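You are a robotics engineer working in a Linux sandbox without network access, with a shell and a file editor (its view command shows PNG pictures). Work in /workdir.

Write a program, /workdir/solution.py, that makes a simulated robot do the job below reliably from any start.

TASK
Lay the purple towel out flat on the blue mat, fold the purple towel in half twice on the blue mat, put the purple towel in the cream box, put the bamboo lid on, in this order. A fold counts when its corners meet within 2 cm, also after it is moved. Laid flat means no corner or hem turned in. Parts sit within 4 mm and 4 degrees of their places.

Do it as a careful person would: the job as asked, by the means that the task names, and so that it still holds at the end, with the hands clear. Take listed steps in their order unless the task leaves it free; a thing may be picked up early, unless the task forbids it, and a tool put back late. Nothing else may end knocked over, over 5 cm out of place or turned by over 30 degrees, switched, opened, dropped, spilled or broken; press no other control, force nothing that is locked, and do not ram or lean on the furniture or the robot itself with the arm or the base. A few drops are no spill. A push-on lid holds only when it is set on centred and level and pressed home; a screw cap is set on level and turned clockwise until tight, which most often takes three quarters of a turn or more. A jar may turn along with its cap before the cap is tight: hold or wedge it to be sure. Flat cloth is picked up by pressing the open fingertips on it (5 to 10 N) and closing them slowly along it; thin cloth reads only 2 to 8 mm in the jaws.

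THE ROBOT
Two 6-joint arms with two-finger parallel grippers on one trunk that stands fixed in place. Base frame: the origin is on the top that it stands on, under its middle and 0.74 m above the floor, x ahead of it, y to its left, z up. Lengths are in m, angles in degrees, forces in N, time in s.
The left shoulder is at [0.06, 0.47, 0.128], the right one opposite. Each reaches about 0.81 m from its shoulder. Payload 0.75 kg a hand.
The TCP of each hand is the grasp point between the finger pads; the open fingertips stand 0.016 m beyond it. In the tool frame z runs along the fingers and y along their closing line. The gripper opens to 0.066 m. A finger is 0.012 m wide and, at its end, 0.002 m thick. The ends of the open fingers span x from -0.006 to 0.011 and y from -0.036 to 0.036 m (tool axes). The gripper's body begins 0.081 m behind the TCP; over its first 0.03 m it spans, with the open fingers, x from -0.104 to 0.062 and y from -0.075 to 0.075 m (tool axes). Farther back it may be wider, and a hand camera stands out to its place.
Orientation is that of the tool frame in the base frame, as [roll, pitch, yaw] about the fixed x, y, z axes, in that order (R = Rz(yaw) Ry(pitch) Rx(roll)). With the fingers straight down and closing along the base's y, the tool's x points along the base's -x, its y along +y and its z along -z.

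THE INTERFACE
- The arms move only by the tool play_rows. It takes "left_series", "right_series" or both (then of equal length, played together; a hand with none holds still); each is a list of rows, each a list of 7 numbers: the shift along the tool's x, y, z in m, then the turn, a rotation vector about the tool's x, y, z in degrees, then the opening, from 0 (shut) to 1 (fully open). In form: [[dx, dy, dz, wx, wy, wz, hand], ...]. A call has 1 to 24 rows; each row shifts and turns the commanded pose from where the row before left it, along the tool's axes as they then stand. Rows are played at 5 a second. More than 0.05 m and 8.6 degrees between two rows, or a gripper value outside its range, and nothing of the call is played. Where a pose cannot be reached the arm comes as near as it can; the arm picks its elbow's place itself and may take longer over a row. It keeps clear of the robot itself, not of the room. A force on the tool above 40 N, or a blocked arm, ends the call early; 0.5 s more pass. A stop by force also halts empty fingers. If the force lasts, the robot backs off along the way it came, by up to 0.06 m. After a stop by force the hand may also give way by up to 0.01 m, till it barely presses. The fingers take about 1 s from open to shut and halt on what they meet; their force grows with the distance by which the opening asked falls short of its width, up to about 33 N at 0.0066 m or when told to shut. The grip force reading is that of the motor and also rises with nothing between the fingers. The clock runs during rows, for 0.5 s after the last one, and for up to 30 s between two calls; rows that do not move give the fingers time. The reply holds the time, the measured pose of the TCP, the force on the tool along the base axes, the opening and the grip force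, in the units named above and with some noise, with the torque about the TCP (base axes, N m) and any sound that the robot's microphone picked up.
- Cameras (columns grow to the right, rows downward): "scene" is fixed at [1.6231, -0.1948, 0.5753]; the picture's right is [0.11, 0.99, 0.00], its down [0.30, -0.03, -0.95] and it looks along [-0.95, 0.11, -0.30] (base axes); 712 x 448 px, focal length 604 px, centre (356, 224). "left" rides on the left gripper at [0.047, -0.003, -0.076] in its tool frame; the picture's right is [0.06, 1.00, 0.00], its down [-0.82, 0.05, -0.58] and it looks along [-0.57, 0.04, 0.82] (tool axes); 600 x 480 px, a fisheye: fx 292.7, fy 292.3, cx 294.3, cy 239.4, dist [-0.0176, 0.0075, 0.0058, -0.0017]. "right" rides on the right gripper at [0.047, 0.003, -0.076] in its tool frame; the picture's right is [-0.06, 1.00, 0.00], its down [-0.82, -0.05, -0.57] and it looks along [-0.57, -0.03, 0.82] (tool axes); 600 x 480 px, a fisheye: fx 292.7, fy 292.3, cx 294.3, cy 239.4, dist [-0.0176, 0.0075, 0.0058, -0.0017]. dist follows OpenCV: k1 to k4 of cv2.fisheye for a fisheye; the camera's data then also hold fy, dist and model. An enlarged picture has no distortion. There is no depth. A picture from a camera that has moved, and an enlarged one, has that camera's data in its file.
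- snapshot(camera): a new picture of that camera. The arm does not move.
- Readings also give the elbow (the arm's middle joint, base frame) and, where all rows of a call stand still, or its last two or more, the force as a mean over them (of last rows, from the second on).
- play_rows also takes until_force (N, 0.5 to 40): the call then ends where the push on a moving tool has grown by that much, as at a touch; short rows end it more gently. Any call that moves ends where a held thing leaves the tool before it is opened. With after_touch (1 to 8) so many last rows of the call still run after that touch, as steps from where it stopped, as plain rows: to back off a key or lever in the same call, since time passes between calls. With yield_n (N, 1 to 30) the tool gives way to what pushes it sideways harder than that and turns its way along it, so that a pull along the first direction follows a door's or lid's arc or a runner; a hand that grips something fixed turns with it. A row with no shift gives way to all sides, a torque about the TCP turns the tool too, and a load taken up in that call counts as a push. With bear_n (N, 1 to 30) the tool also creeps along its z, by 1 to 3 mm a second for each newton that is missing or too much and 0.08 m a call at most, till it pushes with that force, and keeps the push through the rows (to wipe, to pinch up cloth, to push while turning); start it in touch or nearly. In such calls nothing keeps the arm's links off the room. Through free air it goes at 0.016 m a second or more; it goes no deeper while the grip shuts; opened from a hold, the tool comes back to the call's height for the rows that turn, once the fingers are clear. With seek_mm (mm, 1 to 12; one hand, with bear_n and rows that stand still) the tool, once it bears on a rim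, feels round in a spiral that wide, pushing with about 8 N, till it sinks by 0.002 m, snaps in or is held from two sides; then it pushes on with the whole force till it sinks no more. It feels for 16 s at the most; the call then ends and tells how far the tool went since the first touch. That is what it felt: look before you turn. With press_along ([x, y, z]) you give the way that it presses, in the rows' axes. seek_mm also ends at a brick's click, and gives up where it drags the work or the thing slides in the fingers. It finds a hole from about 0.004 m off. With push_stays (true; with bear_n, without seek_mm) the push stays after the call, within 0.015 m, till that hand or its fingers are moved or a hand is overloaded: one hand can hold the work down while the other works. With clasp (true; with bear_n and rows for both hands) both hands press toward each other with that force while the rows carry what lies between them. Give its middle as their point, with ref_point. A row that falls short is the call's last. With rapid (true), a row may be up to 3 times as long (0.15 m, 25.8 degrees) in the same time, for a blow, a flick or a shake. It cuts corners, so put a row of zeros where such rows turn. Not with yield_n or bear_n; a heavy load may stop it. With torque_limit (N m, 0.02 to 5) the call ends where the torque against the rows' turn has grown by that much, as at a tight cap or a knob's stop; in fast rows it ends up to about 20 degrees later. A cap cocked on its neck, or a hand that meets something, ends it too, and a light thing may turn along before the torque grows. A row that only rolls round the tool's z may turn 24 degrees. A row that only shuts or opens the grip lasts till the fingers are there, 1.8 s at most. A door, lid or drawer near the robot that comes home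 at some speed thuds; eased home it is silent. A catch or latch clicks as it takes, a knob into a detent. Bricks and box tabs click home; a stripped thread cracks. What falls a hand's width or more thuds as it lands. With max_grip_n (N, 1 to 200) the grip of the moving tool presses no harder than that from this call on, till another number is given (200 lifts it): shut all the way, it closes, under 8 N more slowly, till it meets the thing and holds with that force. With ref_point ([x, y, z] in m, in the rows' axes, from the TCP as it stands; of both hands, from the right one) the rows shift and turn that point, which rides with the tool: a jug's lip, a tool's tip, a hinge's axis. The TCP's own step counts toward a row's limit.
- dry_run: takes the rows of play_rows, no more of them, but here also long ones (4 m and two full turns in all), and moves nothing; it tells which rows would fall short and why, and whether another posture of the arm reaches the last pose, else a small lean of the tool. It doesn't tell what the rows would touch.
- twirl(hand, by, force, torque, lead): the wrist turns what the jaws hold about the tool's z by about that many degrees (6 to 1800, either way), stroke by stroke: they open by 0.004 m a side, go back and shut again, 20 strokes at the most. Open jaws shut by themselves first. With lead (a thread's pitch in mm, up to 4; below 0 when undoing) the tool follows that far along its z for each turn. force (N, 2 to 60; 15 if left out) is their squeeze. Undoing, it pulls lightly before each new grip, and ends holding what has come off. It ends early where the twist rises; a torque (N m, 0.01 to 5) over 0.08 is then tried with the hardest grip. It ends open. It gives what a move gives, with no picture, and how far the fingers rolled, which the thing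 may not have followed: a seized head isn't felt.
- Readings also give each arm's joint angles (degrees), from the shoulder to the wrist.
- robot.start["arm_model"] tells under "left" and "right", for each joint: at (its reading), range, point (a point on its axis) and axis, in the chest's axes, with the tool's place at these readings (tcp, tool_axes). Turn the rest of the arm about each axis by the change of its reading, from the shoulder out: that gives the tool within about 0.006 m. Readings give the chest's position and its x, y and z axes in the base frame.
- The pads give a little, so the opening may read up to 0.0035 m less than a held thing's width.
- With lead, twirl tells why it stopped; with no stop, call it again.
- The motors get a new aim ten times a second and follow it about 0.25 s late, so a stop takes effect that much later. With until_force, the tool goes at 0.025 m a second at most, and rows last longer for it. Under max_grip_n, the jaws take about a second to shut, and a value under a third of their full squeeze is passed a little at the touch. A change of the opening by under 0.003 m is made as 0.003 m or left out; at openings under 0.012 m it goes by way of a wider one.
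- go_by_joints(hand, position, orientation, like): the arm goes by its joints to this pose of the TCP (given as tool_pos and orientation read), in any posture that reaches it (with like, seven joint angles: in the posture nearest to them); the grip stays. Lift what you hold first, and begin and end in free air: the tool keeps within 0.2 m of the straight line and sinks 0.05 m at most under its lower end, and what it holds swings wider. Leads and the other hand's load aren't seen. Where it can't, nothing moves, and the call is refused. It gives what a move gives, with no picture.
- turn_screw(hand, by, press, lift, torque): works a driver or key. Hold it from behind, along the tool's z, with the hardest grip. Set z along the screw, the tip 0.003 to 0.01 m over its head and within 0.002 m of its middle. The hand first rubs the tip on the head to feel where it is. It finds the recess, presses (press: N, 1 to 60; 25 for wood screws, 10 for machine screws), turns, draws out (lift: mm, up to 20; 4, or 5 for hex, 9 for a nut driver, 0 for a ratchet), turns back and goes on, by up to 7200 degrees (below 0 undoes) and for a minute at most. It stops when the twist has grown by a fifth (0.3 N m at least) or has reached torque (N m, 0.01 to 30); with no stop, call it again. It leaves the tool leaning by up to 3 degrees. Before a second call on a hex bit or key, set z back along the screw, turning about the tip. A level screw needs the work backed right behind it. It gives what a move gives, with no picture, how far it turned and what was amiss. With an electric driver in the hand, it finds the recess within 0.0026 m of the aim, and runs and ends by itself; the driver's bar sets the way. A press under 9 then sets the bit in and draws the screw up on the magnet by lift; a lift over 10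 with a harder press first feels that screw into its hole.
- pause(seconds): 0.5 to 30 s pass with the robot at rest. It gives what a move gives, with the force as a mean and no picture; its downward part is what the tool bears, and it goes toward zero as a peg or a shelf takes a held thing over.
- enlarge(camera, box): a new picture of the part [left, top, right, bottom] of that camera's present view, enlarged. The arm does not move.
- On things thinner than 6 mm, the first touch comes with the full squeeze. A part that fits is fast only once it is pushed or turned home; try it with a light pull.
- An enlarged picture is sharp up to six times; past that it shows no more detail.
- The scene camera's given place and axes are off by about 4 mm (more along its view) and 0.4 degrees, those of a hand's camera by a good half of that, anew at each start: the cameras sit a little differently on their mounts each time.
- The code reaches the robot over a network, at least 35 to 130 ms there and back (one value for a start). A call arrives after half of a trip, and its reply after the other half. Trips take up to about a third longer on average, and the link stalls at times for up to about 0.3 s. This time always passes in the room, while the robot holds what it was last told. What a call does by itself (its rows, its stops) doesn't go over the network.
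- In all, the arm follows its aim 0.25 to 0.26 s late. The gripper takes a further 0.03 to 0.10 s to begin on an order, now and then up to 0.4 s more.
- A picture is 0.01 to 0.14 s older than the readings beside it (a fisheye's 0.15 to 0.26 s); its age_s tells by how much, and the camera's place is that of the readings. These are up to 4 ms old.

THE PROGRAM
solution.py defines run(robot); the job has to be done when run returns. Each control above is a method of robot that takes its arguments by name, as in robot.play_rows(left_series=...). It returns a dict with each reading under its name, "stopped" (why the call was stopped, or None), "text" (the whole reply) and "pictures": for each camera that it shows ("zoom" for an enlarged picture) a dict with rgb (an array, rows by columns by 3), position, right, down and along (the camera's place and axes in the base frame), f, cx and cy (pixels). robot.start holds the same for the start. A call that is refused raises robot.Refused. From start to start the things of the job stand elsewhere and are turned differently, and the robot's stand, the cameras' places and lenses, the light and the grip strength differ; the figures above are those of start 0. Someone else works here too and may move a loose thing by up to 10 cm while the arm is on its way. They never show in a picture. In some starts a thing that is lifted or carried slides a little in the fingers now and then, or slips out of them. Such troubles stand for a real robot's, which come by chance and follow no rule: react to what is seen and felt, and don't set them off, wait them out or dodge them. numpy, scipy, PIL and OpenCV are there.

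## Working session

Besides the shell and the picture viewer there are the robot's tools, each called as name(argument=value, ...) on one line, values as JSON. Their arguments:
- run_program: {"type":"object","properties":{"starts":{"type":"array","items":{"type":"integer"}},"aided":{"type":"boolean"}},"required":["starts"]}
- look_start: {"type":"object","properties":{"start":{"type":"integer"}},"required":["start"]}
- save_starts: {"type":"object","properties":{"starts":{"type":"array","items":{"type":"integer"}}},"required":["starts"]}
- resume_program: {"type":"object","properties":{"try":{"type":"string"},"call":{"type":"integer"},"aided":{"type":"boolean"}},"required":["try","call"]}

Start 0 reads:
t: 0.0
left_tool_pos: [0.3472, 0.2334, 0.2306]
left_orientation: [179.3, -0.9, 179.7]
left_contact_force: [0.5, 0.8, -0.1]
left_moment: [0.02, 0.03, 0.01]
left_opening: 0.066
left_finger_force: 0.1
left_joint angles: [39.5, 3.1, 0.0, 85.7, 0.0, 92.3, 39.2]
left_elbow: [0.119, 0.4222, 0.424]
right_tool_pos: [0.3804, -0.6406, 0.2192]
right_orientation: [179.4, -1.4, 179.8]
right_contact_force: [-0.7, 0.0, -0.4]
right_moment: [-0.01, -0.03, -0.01]
right_opening: 0.066
right_finger_force: 0.0
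right_joint angles: [-27.9, 1.7, 0.0, 89.6, -0.1, 90.2, -27.8]
right_elbow: [0.12, -0.5019, 0.4261]
chest position: [-0.0001, 0.0, 0.128]
chest axes: [[1.0, -0.0004, 0.0], [0.0004, 1.0, 0.0], [0.0, 0.0, 1.0]]
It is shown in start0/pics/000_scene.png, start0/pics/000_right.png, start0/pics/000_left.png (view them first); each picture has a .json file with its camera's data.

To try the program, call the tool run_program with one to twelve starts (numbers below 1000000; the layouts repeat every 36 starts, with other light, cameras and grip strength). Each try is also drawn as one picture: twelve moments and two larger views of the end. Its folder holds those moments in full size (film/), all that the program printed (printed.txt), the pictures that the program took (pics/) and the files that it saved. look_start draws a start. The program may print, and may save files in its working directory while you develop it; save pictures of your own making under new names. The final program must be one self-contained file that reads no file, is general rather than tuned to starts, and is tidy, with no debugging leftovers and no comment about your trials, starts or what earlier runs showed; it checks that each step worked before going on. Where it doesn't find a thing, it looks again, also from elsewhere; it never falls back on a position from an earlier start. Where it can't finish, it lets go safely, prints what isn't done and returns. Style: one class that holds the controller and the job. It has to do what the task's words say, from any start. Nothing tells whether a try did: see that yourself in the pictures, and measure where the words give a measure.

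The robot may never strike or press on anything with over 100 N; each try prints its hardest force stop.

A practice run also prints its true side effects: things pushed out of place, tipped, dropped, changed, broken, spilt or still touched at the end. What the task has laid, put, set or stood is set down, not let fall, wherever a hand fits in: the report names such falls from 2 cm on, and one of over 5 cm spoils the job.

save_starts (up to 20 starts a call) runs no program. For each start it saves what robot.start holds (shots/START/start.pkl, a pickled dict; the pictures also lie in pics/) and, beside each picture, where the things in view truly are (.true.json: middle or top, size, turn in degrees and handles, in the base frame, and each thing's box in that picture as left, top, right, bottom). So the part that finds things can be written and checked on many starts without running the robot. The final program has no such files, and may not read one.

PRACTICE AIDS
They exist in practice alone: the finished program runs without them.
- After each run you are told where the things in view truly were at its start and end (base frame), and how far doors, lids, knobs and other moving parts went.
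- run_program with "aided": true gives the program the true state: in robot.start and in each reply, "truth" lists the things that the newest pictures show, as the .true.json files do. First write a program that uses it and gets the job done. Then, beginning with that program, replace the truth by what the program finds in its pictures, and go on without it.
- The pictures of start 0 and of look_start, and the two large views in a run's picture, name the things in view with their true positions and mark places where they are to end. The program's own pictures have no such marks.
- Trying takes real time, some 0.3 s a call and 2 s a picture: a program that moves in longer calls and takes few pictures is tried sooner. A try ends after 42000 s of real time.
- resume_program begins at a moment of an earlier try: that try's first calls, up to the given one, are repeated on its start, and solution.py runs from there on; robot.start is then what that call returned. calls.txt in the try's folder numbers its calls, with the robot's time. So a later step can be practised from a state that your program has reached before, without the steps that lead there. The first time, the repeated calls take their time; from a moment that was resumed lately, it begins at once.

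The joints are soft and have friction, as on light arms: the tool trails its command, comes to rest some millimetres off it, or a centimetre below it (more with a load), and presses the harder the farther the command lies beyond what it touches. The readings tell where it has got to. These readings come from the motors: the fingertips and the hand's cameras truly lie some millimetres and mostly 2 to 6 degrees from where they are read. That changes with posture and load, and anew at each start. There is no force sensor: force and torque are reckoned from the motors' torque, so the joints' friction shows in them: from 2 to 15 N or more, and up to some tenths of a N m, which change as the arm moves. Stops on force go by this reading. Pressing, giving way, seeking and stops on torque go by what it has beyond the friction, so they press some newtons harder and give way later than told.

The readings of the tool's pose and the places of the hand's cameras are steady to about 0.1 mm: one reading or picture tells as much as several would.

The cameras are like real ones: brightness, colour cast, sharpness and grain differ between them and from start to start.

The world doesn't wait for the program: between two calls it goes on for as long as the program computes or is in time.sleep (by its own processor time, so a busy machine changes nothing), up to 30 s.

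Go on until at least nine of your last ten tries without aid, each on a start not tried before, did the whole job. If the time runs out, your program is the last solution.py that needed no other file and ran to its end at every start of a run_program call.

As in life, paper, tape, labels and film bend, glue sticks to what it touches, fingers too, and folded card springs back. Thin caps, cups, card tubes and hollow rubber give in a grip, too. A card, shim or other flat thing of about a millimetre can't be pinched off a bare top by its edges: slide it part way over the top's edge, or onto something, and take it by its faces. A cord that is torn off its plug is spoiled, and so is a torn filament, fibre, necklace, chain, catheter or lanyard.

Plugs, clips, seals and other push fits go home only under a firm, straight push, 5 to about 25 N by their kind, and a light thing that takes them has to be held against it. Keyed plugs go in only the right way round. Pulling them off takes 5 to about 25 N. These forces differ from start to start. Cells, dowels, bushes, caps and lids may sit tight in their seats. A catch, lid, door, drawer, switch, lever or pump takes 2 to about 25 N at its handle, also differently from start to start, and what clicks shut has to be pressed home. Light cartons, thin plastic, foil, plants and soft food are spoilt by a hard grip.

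```bash
cd /workdir; ls -laR . | head -50; cat start0/pics/*.json; python3 -c "import numpy, scipy, cv2, PIL; print(numpy.__version__, scipy.__version__, cv2.__version__)"; nproc; free -g
```

```text
.:
total 16
drwxr-xr-x  4 agent agent 4096 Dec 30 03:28 .
drwxr-xr-x 22 root  root  4096 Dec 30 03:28 ..
drwxr-xr-x  2 agent agent 4096 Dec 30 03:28 pics
drwxr-xr-x  3 agent agent 4096 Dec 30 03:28 start0

./pics:
total 8
drwxr-xr-x 2 agent agent 4096 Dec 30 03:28 .
drwxr-xr-x 4 agent agent 4096 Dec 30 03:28 ..

./start0:
total 12
drwxr-xr-x 3 agent agent 4096 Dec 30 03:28 .
drwxr-xr-x 4 agent agent 4096 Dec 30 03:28 ..
drwxr-xr-x 2 agent agent 4096 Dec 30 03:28 pics

./start0/pics:
total 1380
drwxr-xr-x 2 agent agent   4096 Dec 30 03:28 .
drwxr-xr-x 3 agent agent   4096 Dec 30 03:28 ..
-rw-r--r-- 1 agent agent    274 Jan  1  1970 000_left.json
-rw-r--r-- 1 agent agent 429242 Jan  1  1970 000_left.png
-rw-r--r-- 1 agent agent    277 Jan  1  1970 000_right.json
-rw-r--r-- 1 agent agent 428424 Jan  1  1970 000_right.png
-rw-r--r-- 1 agent agent    198 Jan  1  1970 000_scene.json
-rw-r--r-- 1 agent agent 529359 Jan  1  1970 000_scene.png
{"position": [0.3014, 0.2308, 0.3064], "right": [-0.0548, 0.9984, 0.0138], "down": [0.8256, 0.0376, 0.563], "along": [0.5616, 0.0421, -0.8263], "f": 292.7, "cx": 294.3, "cy": 239.4, "fy": 292.3, "dist": [-0.0176, 0.0075, 0.0058, -0.0017], "model": "fisheye", "age_s": 0.194}{"position": [0.3353, -0.6394, 0.2954], "right": [0.0639, 0.9979, 0.0098], "down": [0.8305, -0.0587, 0.5539], "along": [0.5533, -0.0272, -0.8325], "f": 292.7, "cx": 294.3, "cy": 239.4, "fy": 292.3, "dist": [-0.0176, 0.0075, 0.0058, -0.0017], "model": "fisheye", "age_s": 0.175}{"position": [1.6231, -0.1948, 0.5753], "right": [0.1132, 0.9936, 0.0], "down": [0.2959, -0.0337, -0.9546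], "along": [-0.9485, 0.1081, -0.2978], "f": 603.5, "cx": 356.0, "cy": 224.0, "age_s": 0.104}2.3.5 1.16.1 4.12.0
2
               total        used        free      shared  buff/cache   available
Mem:               3           0           3           0           0           3
Swap:              0           0           0
```

View /workdir/start0/pics/000_scene.png

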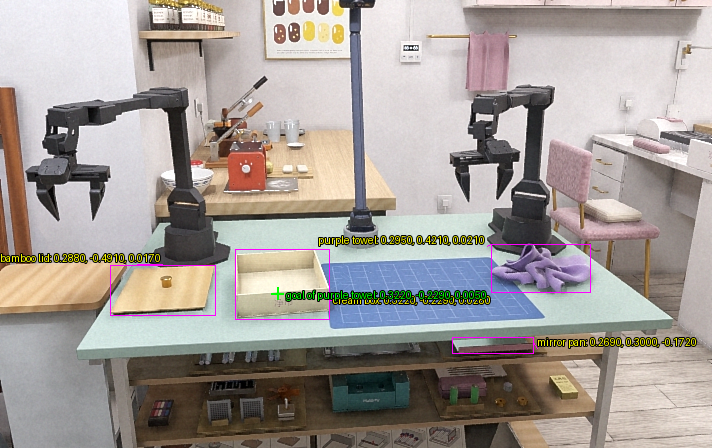

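View /workdir/start0/pics/000_right.png

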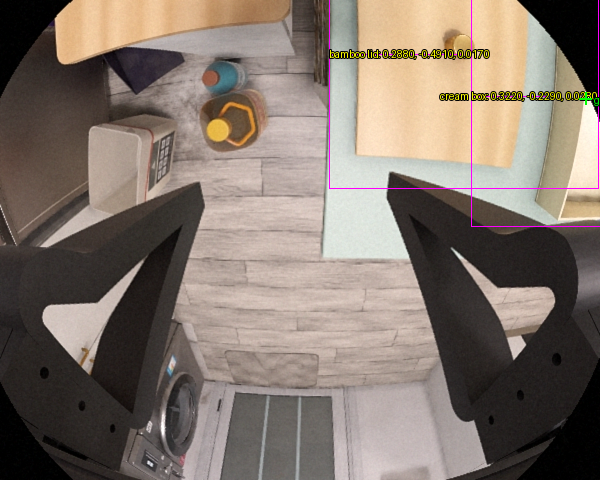

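View /workdir/start0/pics/000_left.png

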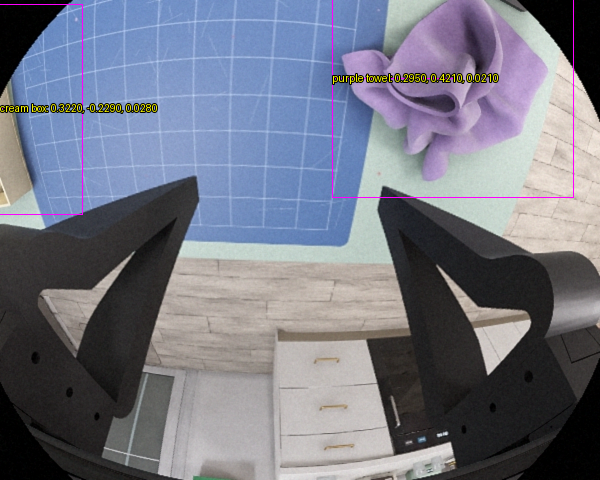

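save_starts(starts=[0,1,2,3,4,5,6,7,8,9,10,11,12,13,14,15,16,17,18,19])

```text
shots/0: start.pkl, pics/000_scene.true.json, pics/000_right.true.json, pics/000_left.true.json
shots/1: start.pkl, pics/000_scene.true.json, pics/000_right.true.json, pics/000_left.true.json
shots/2: start.pkl, pics/000_scene.true.json, pics/000_right.true.json, pics/000_left.true.json
shots/3: start.pkl, pics/000_scene.true.json, pics/000_right.true.json, pics/000_left.true.json
shots/4: start.pkl, pics/000_scene.true.json, pics/000_right.true.json, pics/000_left.true.json
shots/5: start.pkl, pics/000_scene.true.json, pics/000_right.true.json, pics/000_left.true.json
shots/6: start.pkl, pics/000_scene.true.json, pics/000_right.true.json, pics/000_left.true.json
shots/7: start.pkl, pics/000_scene.true.json, pics/000_right.true.json, pics/000_left.true.json
shots/8: start.pkl, pics/000_scene.true.json, pics/000_right.true.json, pics/000_left.true.json
shots/9: start.pkl, pics/000_scene.true.json, pics/000_right.true.json, pics/000_left.true.json
shots/10: start.pkl, pics/000_scene.true.json, pics/000_right.true.json, pics/000_left.true.json
shots/11: start.pkl, pics/000_scene.true.json, pics/000_right.true.json, pics/000_left.true.json
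shots/12: start.pkl, pics/000_scene.true.json, pics/000_right.true.json, pics/000_left.true.json
shots/13: start.pkl, pics/000_scene.true.json, pics/000_right.true.json, pics/000_left.true.json
shots/14: start.pkl, pics/000_scene.true.json, pics/000_right.true.json, pics/000_left.true.json
shots/15: start.pkl, pics/000_scene.true.json, pics/000_right.true.json, pics/000_left.true.json
shots/16: start.pkl, pics/000_scene.true.json, pics/000_right.true.json, pics/000_left.true.json
shots/17: start.pkl, pics/000_scene.true.json, pics/000_right.true.json, pics/000_left.true.json
shots/18: start.pkl, pics/000_scene.true.json, pics/000_right.true.json, pics/000_left.true.json
shots/19: start.pkl, pics/000_scene.true.json, pics/000_right.true.json, pics/000_left.true.json
```

```bash
cd /workdir; ls shots/0 shots/0/pics; cat shots/0/pics/000_scene.true.json; echo; python3 -c "
import pickle
d=pickle.load(open('shots/0/start.pkl','rb'))
for k,v in d.items():
    if k=='pictures':
        for c,p in v.items(): print(c,{a:(b.shape if hasattr(b,'shape') and b.ndim>1 else b) for a,b in p.items()})
    else: print(k,':',v)
"
```

```text
shots/0:
pics
start.pkl

shots/0/pics:
000_left.json
000_left.png
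000_left.true.json
000_right.json
000_right.png
000_right.true.json
000_scene.json
000_scene.png
000_scene.true.json
{"time_s": 0.0, "things": [{"name": "purple towel", "centre": [0.295, 0.421, 0.021], "corners": [[0.287, 0.293, 0.012], [0.411, 0.413, 0.01], [0.228, 0.563, 0.016], [0.175, 0.438, 0.007]], "top_z": 0.089, "own_corners": [[0.276, 0.344, 0.003], [0.411, 0.413, 0.01], [0.218, 0.506, 0.003], [0.295, 0.324, 0.047]], "lies_open": 0.31, "box": [491, 244, 590, 292]}, {"name": "blue mat", "top": [0.335, 0.105, 0.0], "size": [0.46, 0.37], "yaw": 90.0}, {"name": "cream box", "top": [0.322, -0.229, 0.005], "size": [0.184, 0.234], "yaw": 95.0}, {"name": "cream box", "centre": [0.322, -0.229, 0.028], "size": [0.198, 0.248, 0.055], "yaw": 95.0, "tilt": 0, "foot_top_z": [0.0, 0.055], "box": [235, 249, 329, 319]}, {"name": "bamboo lid", "centre": [0.288, -0.491, 0.017], "size": [0.198, 0.248, 0.034], "yaw": 91.0, "tilt": 0, "foot_top_z": [0.0, 0.034], "box": [110, 265, 215, 315]}, {"name": "mirror pan", "centre": [0.269, 0.3, -0.172], "size": [0.19, 0.134, 0.016], "yaw": 90.0, "tilt": 0, "foot_top_z": [-0.18, -0.164], "box": [452, 337, 533, 353]}]}
stopped : None
text : t: 0.0
left_tool_pos: [0.3472, 0.2334, 0.2306]
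left_orientation: [179.3, -0.9, 179.7]
left_contact_force: [0.5, 0.8, -0.1]
left_moment: [0.02, 0.03, 0.01]
left_opening: 0.066
left_finger_force: 0.1
left_joint angles: [39.5, 3.1, 0.0, 85.7, 0.0, 92.3, 39.2]
left_elbow: [0.119, 0.4222, 0.424]
right_tool_pos: [0.3804, -0.6406, 0.2192]
right_orientation: [179.4, -1.4, 179.8]
right_contact_force: [-0.7, 0.0, -0.4]
right_moment: [-0.01, -0.03, -0.01]
right_opening: 0.066
right_finger_force: 0.0
right_joint angles: [-27.9, 1.7, 0.0, 89.6, -0.1, 90.2, -27.8]
right_elbow: [0.12, -0.5019, 0.4261]
chest position: [-0.0001, 0.0, 0.128]
chest axes: [[1.0, -0.0004, 0.0], [0.0004, 1.0, 0.0], [0.0, 0.0, 1.0]]
t : 0.0
left_tool_pos : [0.3472, 0.2334, 0.2306]
left_orientation : [179.3, -0.9, 179.7]
left_contact_force : [0.5, 0.8, -0.1]
left_moment : [0.02, 0.03, 0.01]
left_opening : 0.066
left_finger_force : 0.1
left_joint angles : [39.5, 3.1, 0.0, 85.7, 0.0, 92.3, 39.2]
left_elbow : [0.119, 0.4222, 0.424]
right_tool_pos : [0.3804, -0.6406, 0.2192]
right_orientation : [179.4, -1.4, 179.8]
right_contact_force : [-0.7, 0.0, -0.4]
right_moment : [-0.01, -0.03, -0.01]
right_opening : 0.066
right_finger_force : 0.0
right_joint angles : [-27.9, 1.7, 0.0, 89.6, -0.1, 90.2, -27.8]
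right_elbow : [0.12, -0.5019, 0.4261]
chest position : [-0.0001, 0.0, 0.128]
chest axes : [[1.0, -0.0004, 0.0], [0.0004, 1.0, 0.0], [0.0, 0.0, 1.0]]
scene {'position': array([ 1.6231, -0.1948,  0.5753]), 'right': array([0.1132, 0.9936, 0.    ]), 'down': array([ 0.2959, -0.0337, -0.9546]), 'along': array([-0.9485,  0.1081, -0.2978]), 'f': 603.5, 'cx': 356.0, 'cy': 224.0, 'age_s': 0.104, 'rgb': (448, 712, 3)}
right {'position': array([ 0.3353, -0.6394,  0.2954]), 'right': array([0.0639, 0.9979, 0.0098]), 'down': array([ 0.8305, -0.0587,  0.5539]), 'along': array([ 0.5533, -0.0272, -0.8325]), 'f': 292.7, 'cx': 294.3, 'cy': 239.4, 'fy': 292.3, 'dist': array([-0.0176,  0.0075,  0.0058, -0.0017]), 'model': 'fisheye', 'age_s': 0.175, 'rgb': (480, 600, 3)}
left {'position': array([0.3014, 0.2308, 0.3064]), 'right': array([-0.0548,  0.9984,  0.0138]), 'down': array([0.8256, 0.0376, 0.563 ]), 'along': array([ 0.5616,  0.0421, -0.8263]), 'f': 292.7, 'cx': 294.3, 'cy': 239.4, 'fy': 292.3, 'dist': array([-0.0176,  0.0075,  0.0058, -0.0017]), 'model': 'fisheye', 'age_s': 0.194, 'rgb': (480, 600, 3)}
arm_model : {'left': {'at': [39.47, 3.14, 0.0, 85.72, 0.01, 92.31, 39.19], 'range': [[-175.0, 175.0], [-104.0, 70.0], [0.0, 0.0], [2.0, 178.0], [-175.0, 175.0], [-105.0, 126.0], [-175.0, 175.0]], 'point': [[0.06, 0.47, -0.048], [0.06, 0.47, 0.0], [0.06, 0.47, 0.0], [0.1186, 0.4218, 0.2963], [0.273, 0.2946, 0.3003], [0.3501, 0.2311, 0.3023], [0.3485, 0.2324, 0.1975]], 'axis': [[0.0, 0.0, -1.0], [0.6357, 0.772, 0.0], [0.0, 0.0, 0.0], [0.6357, 0.772, 0.0], [-0.7718, 0.6355, -0.0198], [0.6357, 0.772, -0.0002], [0.016, -0.0129, 0.9998]], 'slides': [False, False, False, False, False, False, False], 'tcp': [0.347, 0.2337, 0.1026], 'tool_axes': [[-0.9999, 0.004, 0.0153], [0.0042, 0.9999, 0.0129],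 [-0.0152, 0.0129, -0.9998]]}, 'right': {'at': [-27.94, 1.75, 0.0, 89.64, -0.12, 90.19, -27.82], 'range': [[-175.0, 175.0], [-104.0, 70.0], [0.0, 0.0], [2.0, 178.0], [-175.0, 175.0], [-105.0, 126.0], [-175.0, 175.0]], 'point': [[0.06, -0.47, -0.048], [0.06, -0.47, 0.0], [0.06, -0.47, 0.0], [0.1207, -0.5022, 0.2981], [0.2973, -0.5958, 0.2932], [0.3856, -0.6427, 0.2908], [0.383, -0.6415, 0.1861]], 'axis': [[0.0, 0.0, 1.0], [0.4685, 0.8835, 0.0], [0.0, 0.0, 0.0], [0.4685, 0.8835, 0.0], [0.8832, -0.4683, -0.0242], [0.4684, 0.8835, -0.0021], [-0.0253, 0.0111, -0.9996]], 'slides': [False, False, False, False, False, False, False], 'tcp': [0.3807, -0.6405, 0.0912], 'tool_axes': [[-0.9997, 0.0027, 0.0245], [0.0029, 0.9999, 0.011], [-0.0245, 0.0111, -0.9996]]}}
```

```bash
cd /workdir; mkdir -p view; python3 -c "
import cv2,numpy as np
for g in range(0,20,6):
    ims=[cv2.imread(f'shots/{i}/pics/000_scene.png') for i in range(g,min(g+6,20))]
    while len(ims)<6: ims.append(np.zeros_like(ims[0]))
    print([i.shape for i in ims])
    ims=[cv2.resize(i,(712,448)) for i in ims]
    cv2.imwrite(f'view/s{g}.png',np.vstack([np.hstack(ims[i:i+2]) for i in (0,2,4)]))
"
```

```text
[(448, 712, 3), (448, 712, 3), (448, 712, 3), (448, 712, 3), (448, 712, 3), (448, 712, 3)]
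[(448, 712, 3), (448, 712, 3), (448, 712, 3), (448, 712, 3), (448, 712, 3), (448, 712, 3)]
[(448, 712, 3), (448, 712, 3), (448, 712, 3), (448, 712, 3), (448, 712, 3), (448, 712, 3)]
[(448, 712, 3), (448, 712, 3), (448, 712, 3), (448, 712, 3), (448, 712, 3), (448, 712, 3)]
```

View /workdir/view/s0.png

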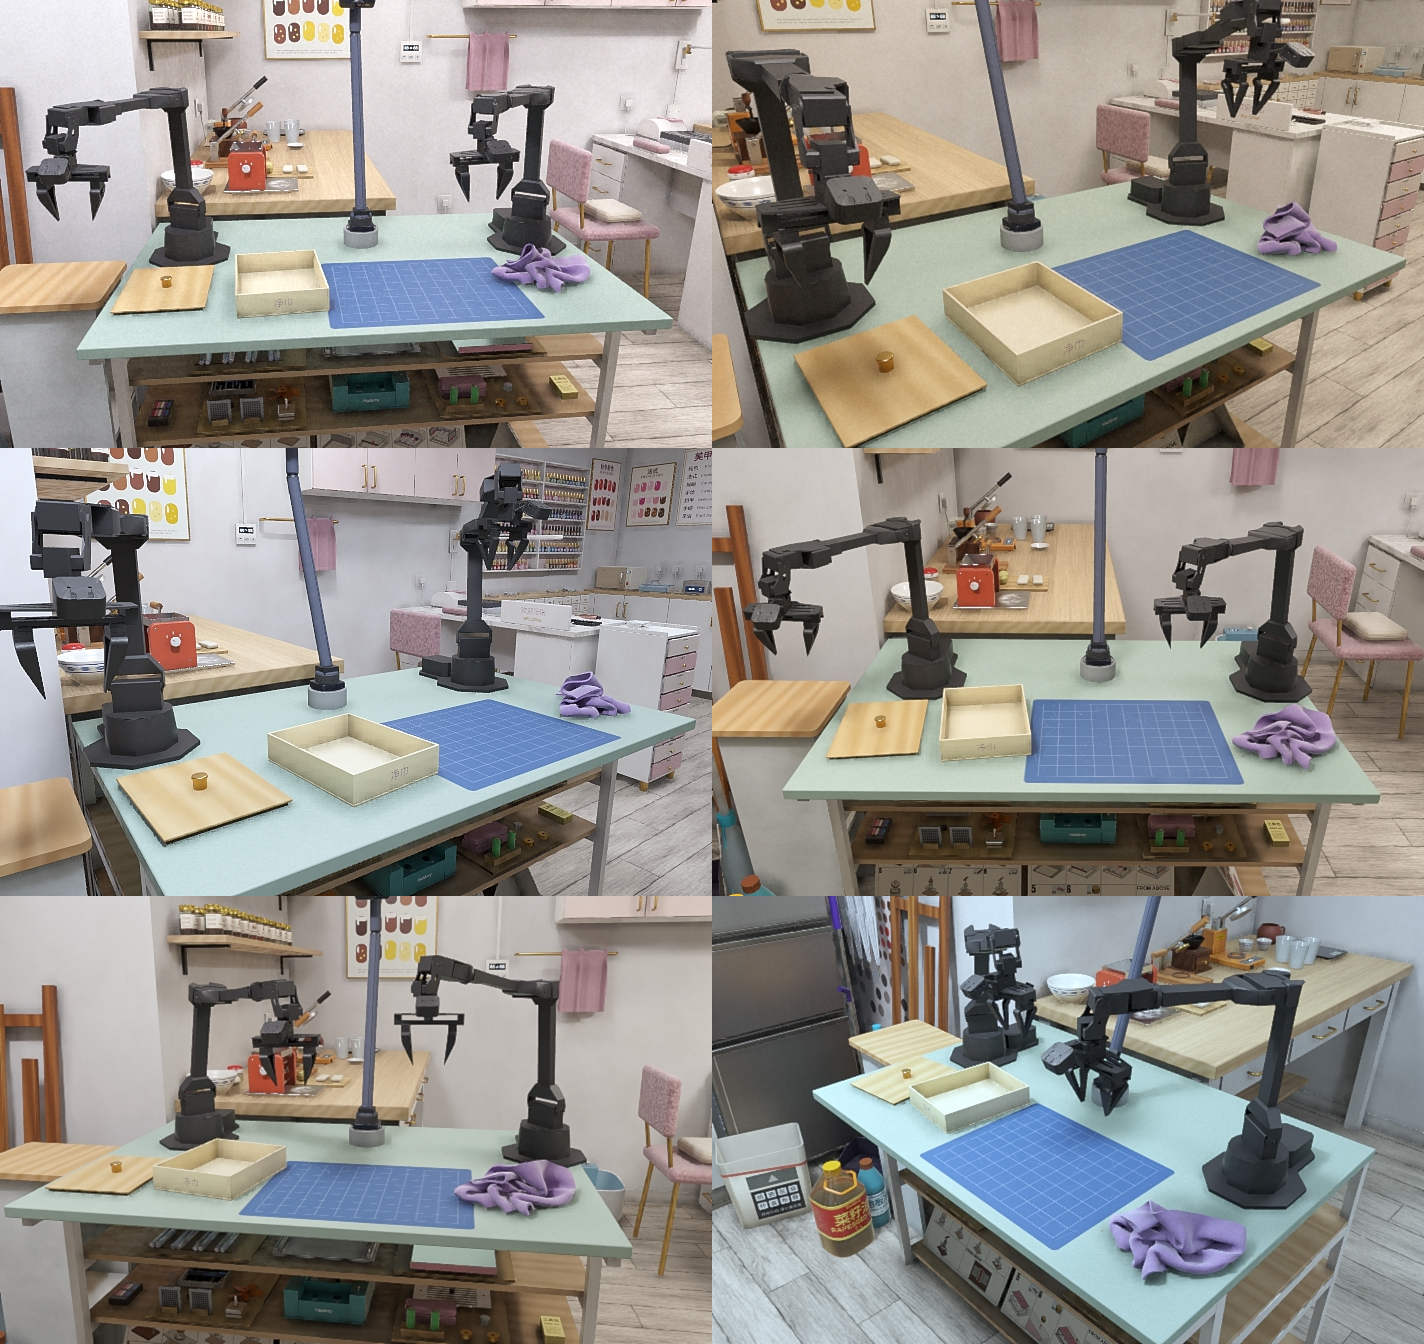

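View /workdir/view/s6.png

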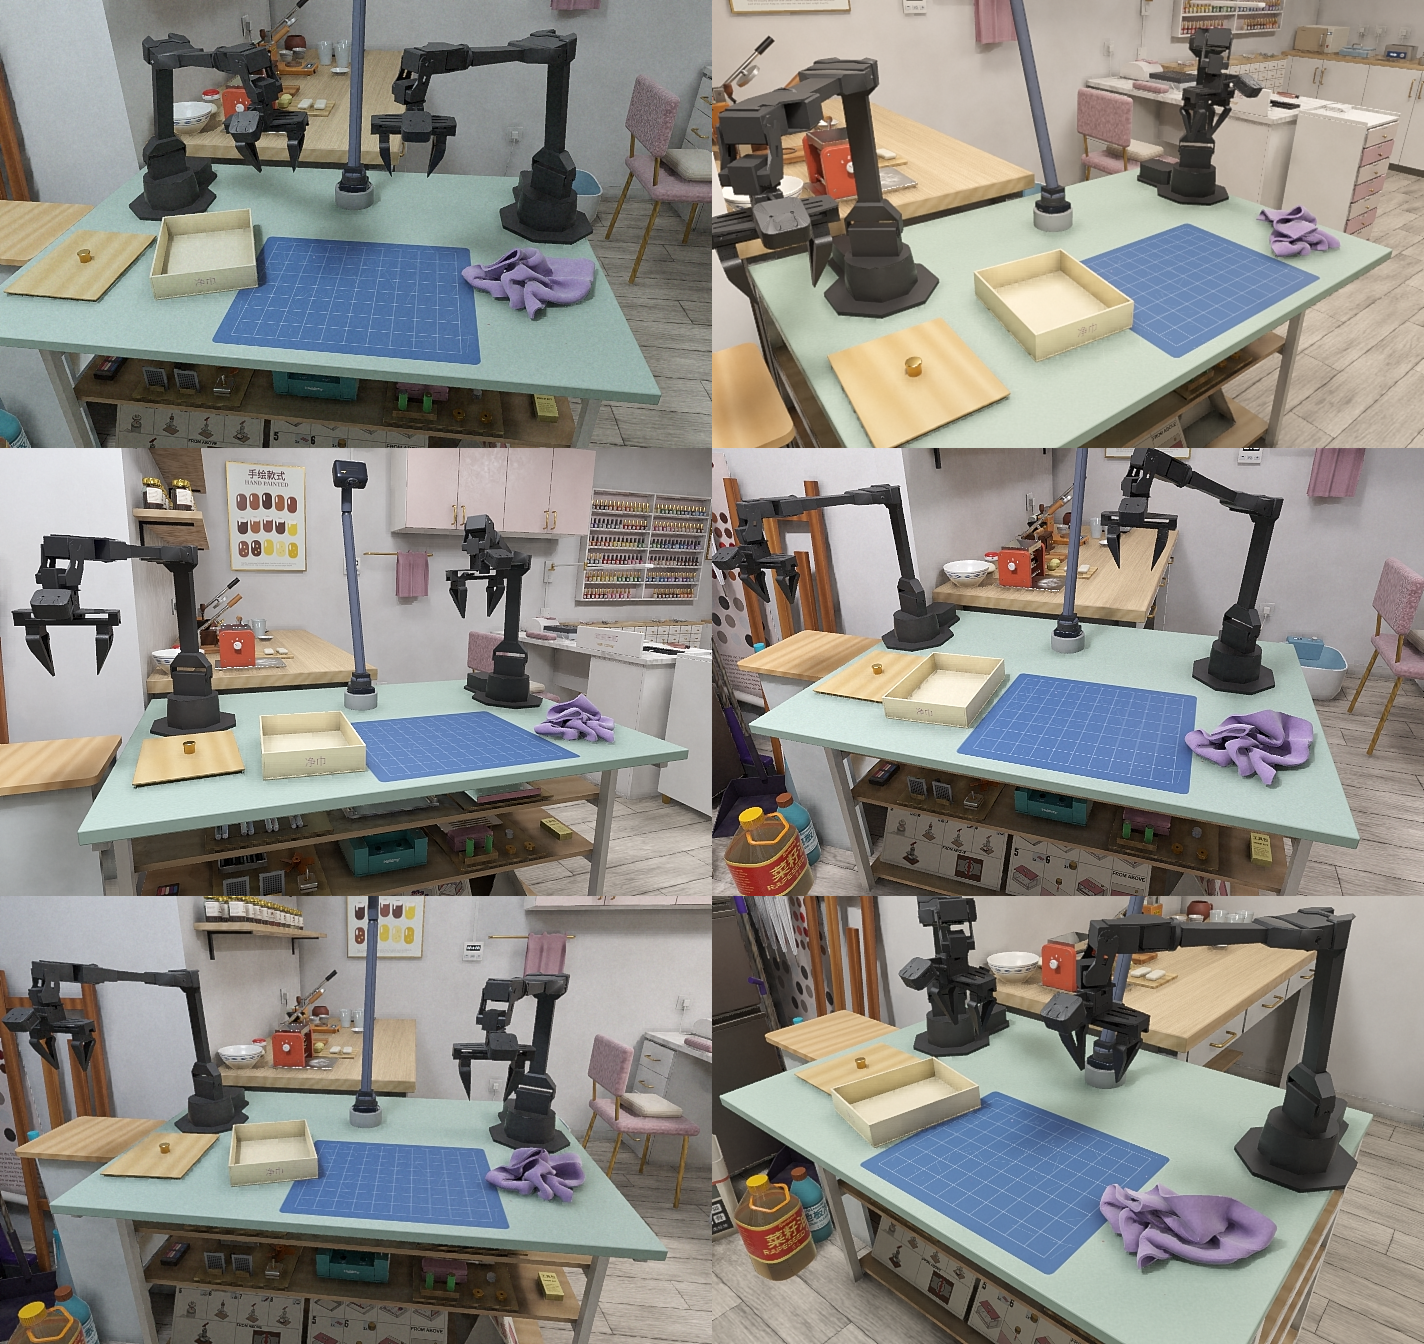

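save_starts(starts=[20,21,22,23,24,25,26,27,28,29,30,31,32,33,34,35,36,37,72,73])

```text
shots/20: start.pkl, pics/000_scene.true.json, pics/000_right.true.json, pics/000_left.true.json
shots/21: start.pkl, pics/000_scene.true.json, pics/000_right.true.json, pics/000_left.true.json
shots/22: start.pkl, pics/000_scene.true.json, pics/000_right.true.json, pics/000_left.true.json
shots/23: start.pkl, pics/000_scene.true.json, pics/000_right.true.json, pics/000_left.true.json
shots/24: start.pkl, pics/000_scene.true.json, pics/000_right.true.json, pics/000_left.true.json
shots/25: start.pkl, pics/000_scene.true.json, pics/000_right.true.json, pics/000_left.true.json
shots/26: start.pkl, pics/000_scene.true.json, pics/000_right.true.json, pics/000_left.true.json
shots/27: start.pkl, pics/000_scene.true.json, pics/000_right.true.json, pics/000_left.true.json
shots/28: start.pkl, pics/000_scene.true.json, pics/000_right.true.json, pics/000_left.true.json
shots/29: start.pkl, pics/000_scene.true.json, pics/000_right.true.json, pics/000_left.true.json
shots/30: start.pkl, pics/000_scene.true.json, pics/000_right.true.json, pics/000_left.true.json
shots/31: start.pkl, pics/000_scene.true.json, pics/000_right.true.json, pics/000_left.true.json
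shots/32: start.pkl, pics/000_scene.true.json, pics/000_right.true.json, pics/000_left.true.json
shots/33: start.pkl, pics/000_scene.true.json, pics/000_right.true.json, pics/000_left.true.json
shots/34: start.pkl, pics/000_scene.true.json, pics/000_right.true.json, pics/000_left.true.json
shots/35: start.pkl, pics/000_scene.true.json, pics/000_right.true.json, pics/000_left.true.json
shots/36: start.pkl, pics/000_scene.true.json, pics/000_right.true.json, pics/000_left.true.json
shots/37: start.pkl, pics/000_scene.true.json, pics/000_right.true.json, pics/000_left.true.json
shots/72: start.pkl, pics/000_scene.true.json, pics/000_right.true.json, pics/000_left.true.json
shots/73: start.pkl, pics/000_scene.true.json, pics/000_right.true.json, pics/000_left.true.json
```

```bash
cd /workdir; python3 -c "
import json,pickle,os,numpy as np
for i in sorted(map(int,os.listdir('shots'))):
    T={}
    for c in ('scene','left','right'):
        for t in json.load(open(f'shots/{i}/pics/000_{c}.true.json'))['things']:
            T[t['name']+('T' if 'top' in t else '')]=t
    d=pickle.load(open(f'shots/{i}/start.pkl','rb'))
    tw=T['purple towel'];m=T['blue matT'];b=T['cream box'];l=T['bamboo lid']
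    print(i,'tw',tw['centre'][:2],tw['top_z'],tw['lies_open'],'mat',m['top'],m['size'],m['yaw'],'box',b['centre'][:2],b['size'],b['yaw'],'lid',l['centre'],l['yaw'],'cam',np.round(d['pictures']['scene']['position'],2),int(d['pictures']['scene']['f']), [k for k in T if k not in ('purple towel','blue matT','cream box','cream boxT','bamboo lid','mirror pan')])
"; python3 -c "
import pickle,os,numpy as np
for i in sorted(map(int,os.listdir('/workdir/shots')))[:14]:
    d=pickle.load(open(f'/workdir/shots/{i}/start.pkl','rb'))
    print(i,d['left_tool_pos'],d['left_orientation'],d['right_tool_pos'],d['right_orientation'],d['chest position'],d['arm_model']['left']['point'][1],d['arm_model']['right']['point'][1],d['pictures']['left']['f'],d['pictures']['left']['rgb'].shape)
"
```

```text
0 tw [0.295, 0.421] 0.089 0.31 mat [0.335, 0.105, 0.0] [0.46, 0.37] 90.0 box [0.322, -0.229] [0.198, 0.248, 0.055] 95.0 lid [0.288, -0.491, 0.017] 91.0 cam [ 1.62 -0.19  0.58] 603 []
1 tw [0.345, 0.524] 0.096 0.23 mat [0.335, 0.155, 0.0] [0.46, 0.37] 90.0 box [0.334, -0.176] [0.198, 0.248, 0.055] 92.0 lid [0.326, -0.416, 0.017] 94.0 cam [ 1.04 -0.58  0.5 ] 550 []
2 tw [0.395, 0.521] 0.092 0.23 mat [0.385, 0.155, 0.0] [0.46, 0.37] 90.0 box [0.372, -0.181] [0.198, 0.248, 0.055] 96.0 lid [0.326, -0.444, 0.017] 93.0 cam [ 1.12 -0.7   0.39] 528 []
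3 tw [0.368, 0.422] 0.088 0.24 mat [0.335, 0.055, 0.0] [0.46, 0.37] 90.0 box [0.308, -0.28] [0.198, 0.248, 0.055] 98.0 lid [0.312, -0.527, 0.017] 97.0 cam [ 1.57 -0.08  0.76] 615 ['lamp cover board']
4 tw [0.405, 0.376] 0.089 0.21 mat [0.385, 0.055, 0.0] [0.46, 0.37] 90.0 box [0.357, -0.284] [0.198, 0.248, 0.055] 78.0 lid [0.386, -0.536, 0.017] 90.0 cam [1.65 0.24 0.46] 615 ['tube lamp body', 'plug-in lamp tube']
5 tw [0.365, 0.474] 0.09 0.23 mat [0.335, 0.105, 0.0] [0.46, 0.37] 90.0 box [0.285, -0.24] [0.198, 0.248, 0.055] 84.0 lid [0.327, -0.482, 0.017] 97.0 cam [1.11 0.98 0.77] 615 []
6 tw [0.332, 0.392] 0.093 0.31 mat [0.385, 0.055, 0.0] [0.46, 0.37] 90.0 box [0.319, -0.274] [0.198, 0.248, 0.055] 109.0 lid [0.366, -0.528, 0.017] 89.0 cam [1.24 0.17 0.62] 538 []
7 tw [0.429, 0.405] 0.092 0.22 mat [0.385, 0.055, 0.0] [0.46, 0.37] 90.0 box [0.325, -0.252] [0.198, 0.248, 0.055] 84.0 lid [0.355, -0.535, 0.017] 88.0 cam [ 1.04 -0.78  0.56] 555 []
8 tw [0.376, 0.457] 0.093 0.23 mat [0.335, 0.105, 0.0] [0.46, 0.37] 90.0 box [0.334, -0.226] [0.198, 0.248, 0.055] 86.0 lid [0.292, -0.47, 0.017] 94.0 cam [ 1.26 -0.39  0.36] 450 []
9 tw [0.408, 0.499] 0.09 0.23 mat [0.385, 0.155, 0.0] [0.46, 0.37] 90.0 box [0.367, -0.194] [0.198, 0.248, 0.055] 93.0 lid [0.324, -0.425, 0.017] 90.0 cam [1.27 0.36 0.58] 478 []
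10 tw [0.308, 0.438] 0.087 0.3 mat [0.335, 0.105, 0.0] [0.46, 0.37] 90.0 box [0.286, -0.207] [0.198, 0.248, 0.055] 109.0 lid [0.302, -0.488, 0.017] 92.0 cam [1.27 0.13 0.51] 443 []
11 tw [0.387, 0.38] 0.083 0.22 mat [0.385, 0.055, 0.0] [0.46, 0.37] 90.0 box [0.378, -0.266] [0.198, 0.248, 0.055] 78.0 lid [0.325, -0.509, 0.017] 87.0 cam [1.   0.64 0.6 ] 550 []
12 tw [0.345, 0.416] 0.08 0.23 mat [0.335, 0.105, 0.0] [0.46, 0.37] 90.0 box [0.269, -0.245] [0.198, 0.248, 0.055] 90.0 lid [0.334, -0.474, 0.017] 90.0 cam [1.15 0.45 0.57] 504 []
13 tw [0.348, 0.484] 0.089 0.21 mat [0.385, 0.155, 0.0] [0.46, 0.37] 90.0 box [0.379, -0.181] [0.198, 0.248, 0.055] 95.0 lid [0.394, -0.43, 0.017] 88.0 cam [ 1.49 -0.77  0.48] 615 []
14 tw [0.354, 0.377] 0.092 0.23 mat [0.385, 0.055, 0.0] [0.46, 0.37] 90.0 box [0.372, -0.27] [0.198, 0.248, 0.055] 91.0 lid [0.349, -0.54, 0.017] 93.0 cam [0.91 0.77 0.52] 537 []
15 tw [0.318, 0.472] 0.092 0.23 mat [0.385, 0.105, 0.0] [0.46, 0.37] 90.0 box [0.316, -0.211] [0.198, 0.248, 0.055] 66.0 lid [0.333, -0.477, 0.017] 93.0 cam [0.7  0.98 0.39] 565 []
16 tw [0.318, 0.486] 0.063 0.32 mat [0.385, 0.155, 0.0] [0.46, 0.37] 90.0 box [0.332, -0.167] [0.198, 0.248, 0.055] 106.0 lid [0.332, -0.438, 0.017] 92.0 cam [1.36 0.17 0.44] 446 []
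17 tw [0.42, 0.399] 0.09 0.31 mat [0.385, 0.055, 0.0] [0.46, 0.37] 90.0 box [0.336, -0.264] [0.198, 0.248, 0.055] 93.0 lid [0.338, -0.518, 0.017] 81.0 cam [1.14 0.59 0.42] 589 []
18 tw [0.403, 0.353] 0.089 0.22 mat [0.385, 0.055, 0.0] [0.46, 0.37] 90.0 box [0.379, -0.269] [0.198, 0.248, 0.055] 84.0 lid [0.385, -0.528, 0.017] 97.0 cam [ 1.27 -0.4   0.46] 498 ['lamp cover board']
19 tw [0.395, 0.393] 0.092 0.28 mat [0.385, 0.055, 0.0] [0.46, 0.37] 90.0 box [0.355, -0.268] [0.198, 0.248, 0.055] 83.0 lid [0.369, -0.525, 0.017] 96.0 cam [1.28 0.23 0.49] 534 ['lamp cover board']
20 tw [0.372, 0.386] 0.085 0.24 mat [0.385, 0.055, 0.0] [0.46, 0.37] 90.0 box [0.327, -0.303] [0.198, 0.248, 0.055] 89.0 lid [0.387, -0.525, 0.017] 89.0 cam [ 1.3  -0.11  0.62] 462 []
21 tw [0.402, 0.505] 0.083 0.22 mat [0.385, 0.155, 0.0] [0.46, 0.37] 90.0 box [0.336, -0.203] [0.198, 0.248, 0.055] 89.0 lid [0.358, -0.424, 0.017] 88.0 cam [ 0.78 -0.88  0.64] 561 []
22 tw [0.345, 0.393] 0.081 0.24 mat [0.385, 0.055, 0.0] [0.46, 0.37] 90.0 box [0.38, -0.289] [0.198, 0.248, 0.055] 85.0 lid [0.347, -0.518, 0.017] 93.0 cam [1.23 0.21 0.63] 551 []
23 tw [0.373, 0.405] 0.089 0.3 mat [0.385, 0.055, 0.0] [0.46, 0.37] 90.0 box [0.383, -0.289] [0.198, 0.248, 0.055] 94.0 lid [0.378, -0.538, 0.017] 94.0 cam [1.27 0.11 0.63] 472 []
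24 tw [0.384, 0.462] 0.082 0.25 mat [0.385, 0.155, 0.0] [0.46, 0.37] 90.0 box [0.344, -0.177] [0.198, 0.248, 0.055] 91.0 lid [0.338, -0.428, 0.017] 91.0 cam [1.24 0.52 0.34] 525 ['plug-in lamp tube']
25 tw [0.342, 0.489] 0.093 0.23 mat [0.385, 0.155, 0.0] [0.46, 0.37] 90.0 box [0.355, -0.169] [0.198, 0.248, 0.055] 89.0 lid [0.385, -0.437, 0.017] 85.0 cam [ 1.   -0.79  0.48] 602 []
26 tw [0.357, 0.481] 0.092 0.22 mat [0.385, 0.155, 0.0] [0.46, 0.37] 90.0 box [0.373, -0.171] [0.198, 0.248, 0.055] 90.0 lid [0.324, -0.425, 0.017] 97.0 cam [1.33 0.28 0.47] 458 []
27 tw [0.39, 0.467] 0.084 0.22 mat [0.385, 0.155, 0.0] [0.46, 0.37] 90.0 box [0.32, -0.164] [0.198, 0.248, 0.055] 79.0 lid [0.378, -0.419, 0.017] 90.0 cam [0.73 1.03 0.35] 570 []
28 tw [0.342, 0.391] 0.09 0.23 mat [0.385, 0.055, 0.0] [0.46, 0.37] 90.0 box [0.32, -0.265] [0.198, 0.248, 0.055] 97.0 lid [0.333, -0.518, 0.017] 81.0 cam [ 1.2  -0.47  0.57] 517 []
29 tw [0.347, 0.476] 0.091 0.22 mat [0.335, 0.105, 0.0] [0.46, 0.37] 90.0 box [0.328, -0.22] [0.198, 0.248, 0.055] 69.0 lid [0.303, -0.489, 0.017] 92.0 cam [ 1.16 -0.52  0.52] 475 []
30 tw [0.365, 0.49] 0.094 0.2 mat [0.385, 0.155, 0.0] [0.46, 0.37] 90.0 box [0.351, -0.185] [0.198, 0.248, 0.055] 84.0 lid [0.385, -0.436, 0.017] 89.0 cam [1.64 0.36 0.61] 615 ['lamp cover board']
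31 tw [0.309, 0.432] 0.089 0.23 mat [0.335, 0.105, 0.0] [0.46, 0.37] 90.0 box [0.279, -0.221] [0.198, 0.248, 0.055] 75.0 lid [0.331, -0.491, 0.017] 91.0 cam [ 1.5  -0.64  0.53] 615 []
32 tw [0.362, 0.455] 0.092 0.23 mat [0.385, 0.155, 0.0] [0.46, 0.37] 90.0 box [0.328, -0.163] [0.198, 0.248, 0.055] 86.0 lid [0.389, -0.423, 0.017] 83.0 cam [ 1.12 -0.66  0.46] 529 []
33 tw [0.358, 0.42] 0.087 0.23 mat [0.335, 0.105, 0.0] [0.46, 0.37] 90.0 box [0.287, -0.227] [0.198, 0.248, 0.055] 76.0 lid [0.305, -0.472, 0.017] 90.0 cam [ 1.21 -0.34  0.58] 456 []
34 tw [0.394, 0.401] 0.091 0.3 mat [0.385, 0.055, 0.0] [0.46, 0.37] 90.0 box [0.39, -0.293] [0.198, 0.248, 0.055] 85.0 lid [0.351, -0.538, 0.017] 88.0 cam [1.5  0.6  0.58] 615 ['lamp cover board']
35 tw [0.393, 0.457] 0.076 0.28 mat [0.385, 0.155, 0.0] [0.46, 0.37] 90.0 box [0.385, -0.168] [0.198, 0.248, 0.055] 113.0 lid [0.384, -0.441, 0.017] 89.0 cam [1.31 0.   0.61] 451 []
36 tw [0.295, 0.421] 0.089 0.31 mat [0.335, 0.105, 0.0] [0.46, 0.37] 90.0 box [0.322, -0.229] [0.198, 0.248, 0.055] 95.0 lid [0.288, -0.491, 0.017] 91.0 cam [ 0.81 -0.88  0.59] 611 []
37 tw [0.345, 0.524] 0.096 0.23 mat [0.335, 0.155, 0.0] [0.46, 0.37] 90.0 box [0.334, -0.176] [0.198, 0.248, 0.055] 92.0 lid [0.326, -0.416, 0.017] 94.0 cam [1.2  0.48 0.41] 502 []
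72 tw [0.295, 0.421] 0.089 0.31 mat [0.335, 0.105, 0.0] [0.46, 0.37] 90.0 box [0.322, -0.229] [0.198, 0.248, 0.055] 95.0 lid [0.288, -0.491, 0.017] 91.0 cam [ 1.22 -0.38  0.53] 456 []
73 tw [0.345, 0.524] 0.096 0.23 mat [0.335, 0.155, 0.0] [0.46, 0.37] 90.0 box [0.333, -0.177] [0.198, 0.248, 0.055] 92.0 lid [0.326, -0.416, 0.017] 94.0 cam [ 1.22 -0.34  0.55] 455 []
0 [0.3472, 0.2334, 0.2306] [179.3, -0.9, 179.7] [0.3804, -0.6406, 0.2192] [179.4, -1.4, 179.8] [-0.0001, 0.0, 0.128] [0.06, 0.47, 0.0] [0.06, -0.47, 0.0] 292.7 (480, 600, 3)
1 [0.314, 0.3531, 0.32] [179.7, -0.9, 179.9] [0.3947, -0.4702, 0.2024] [179.9, -1.1, 179.7] [0.0, 0.0002, 0.1281] [0.06, 0.47, 0.0] [0.06, -0.47, 0.0] 292.7 (480, 600, 3)
2 [0.2824, 0.3099, 0.3575] [179.4, -0.8, 179.9] [0.3944, -0.6111, 0.2218] [179.4, -1.5, 179.8] [0.0001, -0.0, 0.1279] [0.06, 0.47, 0.0] [0.06, -0.47, 0.0] 292.7 (480, 600, 3)
3 [0.3083, 0.1736, 0.2306] [179.1, -0.8, 179.7] [0.3525, -0.6857, 0.2208] [179.2, -1.2, 179.8] [-0.0001, -0.0001, 0.1278] [0.06, 0.47, 0.0] [0.06, -0.47, 0.0] 292.7 (480, 600, 3)
4 [0.3029, 0.183, 0.2814] [179.2, -0.8, 179.8] [0.326, -0.134, 0.2297] [-179.1, -0.8, -179.6] [-0.0, 0.0001, 0.1279] [0.06, 0.47, 0.0] [0.06, -0.47, 0.0] 292.7 (480, 600, 3)
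5 [0.3631, 0.2818, 0.2309] [179.3, -1.0, 179.8] [0.2814, -0.0592, 0.2635] [-178.9, -0.6, -179.6] [0.0001, 0.0, 0.1282] [0.06, 0.47, 0.0] [0.06, -0.47, 0.0] 292.7 (480, 600, 3)
6 [0.3192, 0.1523, 0.23] [179.1, -0.7, 179.7] [0.3362, -0.1061, 0.2295] [-179.0, -0.5, -179.6] [0.0001, 0.0, 0.128] [0.06, 0.47, 0.0] [0.06, -0.47, 0.0] 292.7 (480, 600, 3)
7 [0.2933, 0.1987, 0.2672] [179.2, -0.7, 179.8] [0.3536, -0.6834, 0.2191] [179.2, -1.3, 179.6] [0.0001, 0.0001, 0.1281] [0.06, 0.47, 0.0] [0.06, -0.47, 0.0] 292.7 (480, 600, 3)
8 [0.294, 0.1982, 0.301] [179.2, -0.7, 179.8] [0.3814, -0.6386, 0.2184] [179.3, -1.5, 179.7] [-0.0, 0.0001, 0.1281] [0.06, 0.47, 0.0] [0.06, -0.47, 0.0] 292.7 (480, 600, 3)
9 [0.2712, 0.2279, 0.333] [179.1, -0.7, 179.8] [0.3939, -0.6127, 0.2219] [179.5, -1.4, 179.7] [-0.0002, -0.0002, 0.1278] [0.06, 0.47, 0.0] [0.06, -0.47, 0.0] 292.7 (480, 600, 3)
10 [0.3963, 0.2859, 0.2305] [179.4, -1.0, 179.8] [0.3864, -0.6319, 0.2597] [179.4, -1.4, 179.7] [-0.0001, -0.0001, 0.128] [0.06, 0.47, 0.0] [0.06, -0.47, 0.0] 292.7 (480, 600, 3)
11 [0.356, 0.2185, 0.2304] [179.3, -0.9, 179.7] [0.3408, -0.0849, 0.2285] [-178.9, -0.8, -179.4] [-0.0001, -0.0001, 0.128] [0.06, 0.47, 0.0] [0.06, -0.47, 0.0] 292.7 (480, 600, 3)
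12 [0.3333, 0.2532, 0.2825] [179.4, -0.9, 179.8] [0.3801, -0.6406, 0.2196] [179.3, -1.4, 179.6] [0.0001, -0.0, 0.128] [0.06, 0.47, 0.0] [0.06, -0.47, 0.0] 292.7 (480, 600, 3)
13 [0.3123, 0.2789, 0.2872] [179.4, -0.8, 179.8] [0.3942, -0.6127, 0.2417] [179.5, -1.5, 179.7] [-0.0, 0.0001, 0.1279] [0.06, 0.47, 0.0] [0.06, -0.47, 0.0] 292.7 (480, 600, 3)
```

```bash
cd /workdir; cat > solution.py <<'EOF'
import numpy as np, time, os, sys
from scipy.spatial.transform import Rotation as Rot

def pose(r,h):
    return np.array(r[h+'_tool_pos']), Rot.from_euler('xyz',r[h+'_orientation'],degrees=True).as_matrix()

def run(robot):
    print(os.getcwd(), os.listdir('.'), sys.version, os.cpu_count())
    print([a for a in dir(robot) if not a.startswith('_')])
    r=robot.start
    print(r.get('truth'))
    def move(r,h,p,R,g,n=None,**kw):
        p0,R0=pose(r,h)
        w=Rot.from_matrix(R0.T@R).as_rotvec()
        n=n or int(max(np.linalg.norm(p-p0)/0.03,np.degrees(np.linalg.norm(w))/7))+1
        rows=[];Rk=R0
        for i in range(n):
            rows.append([*(Rk.T@(p-p0)/n),*np.degrees(w/n),g]); Rk=Rk@Rot.from_rotvec(w/n).as_matrix()
        t=time.time()
        r=robot.play_rows(**{h+'_series':[[float(x) for x in a] for a in rows]},**kw)
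        print('--',h,p,n,'wall',round(time.time()-t,2),'t',r['t'],r[h+'_tool_pos'],r[h+'_orientation'],r[h+'_contact_force'],r[h+'_opening'],r[h+'_finger_force'],r['stopped'],list(r.get('pictures',{})))
        return r
    D=np.diag([-1.,1,-1])
    tw=[t for t in r['truth']['things'] if t['name']=='purple towel'][0] if isinstance(r['truth'],dict) else [t for t in r['truth'] if t['name']=='purple towel'][0]
    c=np.array(tw['own_corners'][1])
    r=move(r,'left',np.array([c[0]-.015,c[1],.15]),D,1)
    print(r['text']); print(r.keys())
    t=time.time();s=robot.snapshot(camera='left');print(time.time()-t,s.keys(),s['text'])
    r=move(r,'left',np.array([c[0]-.015,c[1],.05]),D,1)
    r=move(r,'left',np.array([c[0]-.015,c[1],.0]),D,1,until_force=5)
    print(r['text'])
    s=robot.snapshot(camera='left')
    r=robot.play_rows(left_series=[[0,0,0,0,0,0,1]]*3+[[0,0,0,0,0,0,g] for g in np.linspace(1,0,10).tolist()]+[[0,0,0,0,0,0,0]]*3,bear_n=6)
    print(r['text'])
    s=robot.snapshot(camera='left')
    r=move(r,'left',np.array([c[0]-.015,c[1],.2]),D,0)
    s=robot.snapshot(camera='left')
    r=move(r,'left',np.array([.35,.15,.48]),D,0)
    r=robot.pause(seconds=2)
    s=robot.snapshot(camera='left')
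    s=robot.snapshot(camera='scene'); print(s.get('truth'))
    t=time.time();s=robot.enlarge(camera='scene',box=[300,0,560,300]);print(time.time()-t,{k:(v.shape if k=='rgb' else v) for k,v in s['pictures']['zoom'].items()})
    r=move(r,'left',np.array([.35,.15,.40]),D,0)
    r=move(r,'left',np.array([.25,.15,.20]),D,0)
    s=robot.snapshot(camera='scene'); print(s.get('truth'))
    open('test_out.txt','w').write('hi')
EOF
```

```text
(no output)
```

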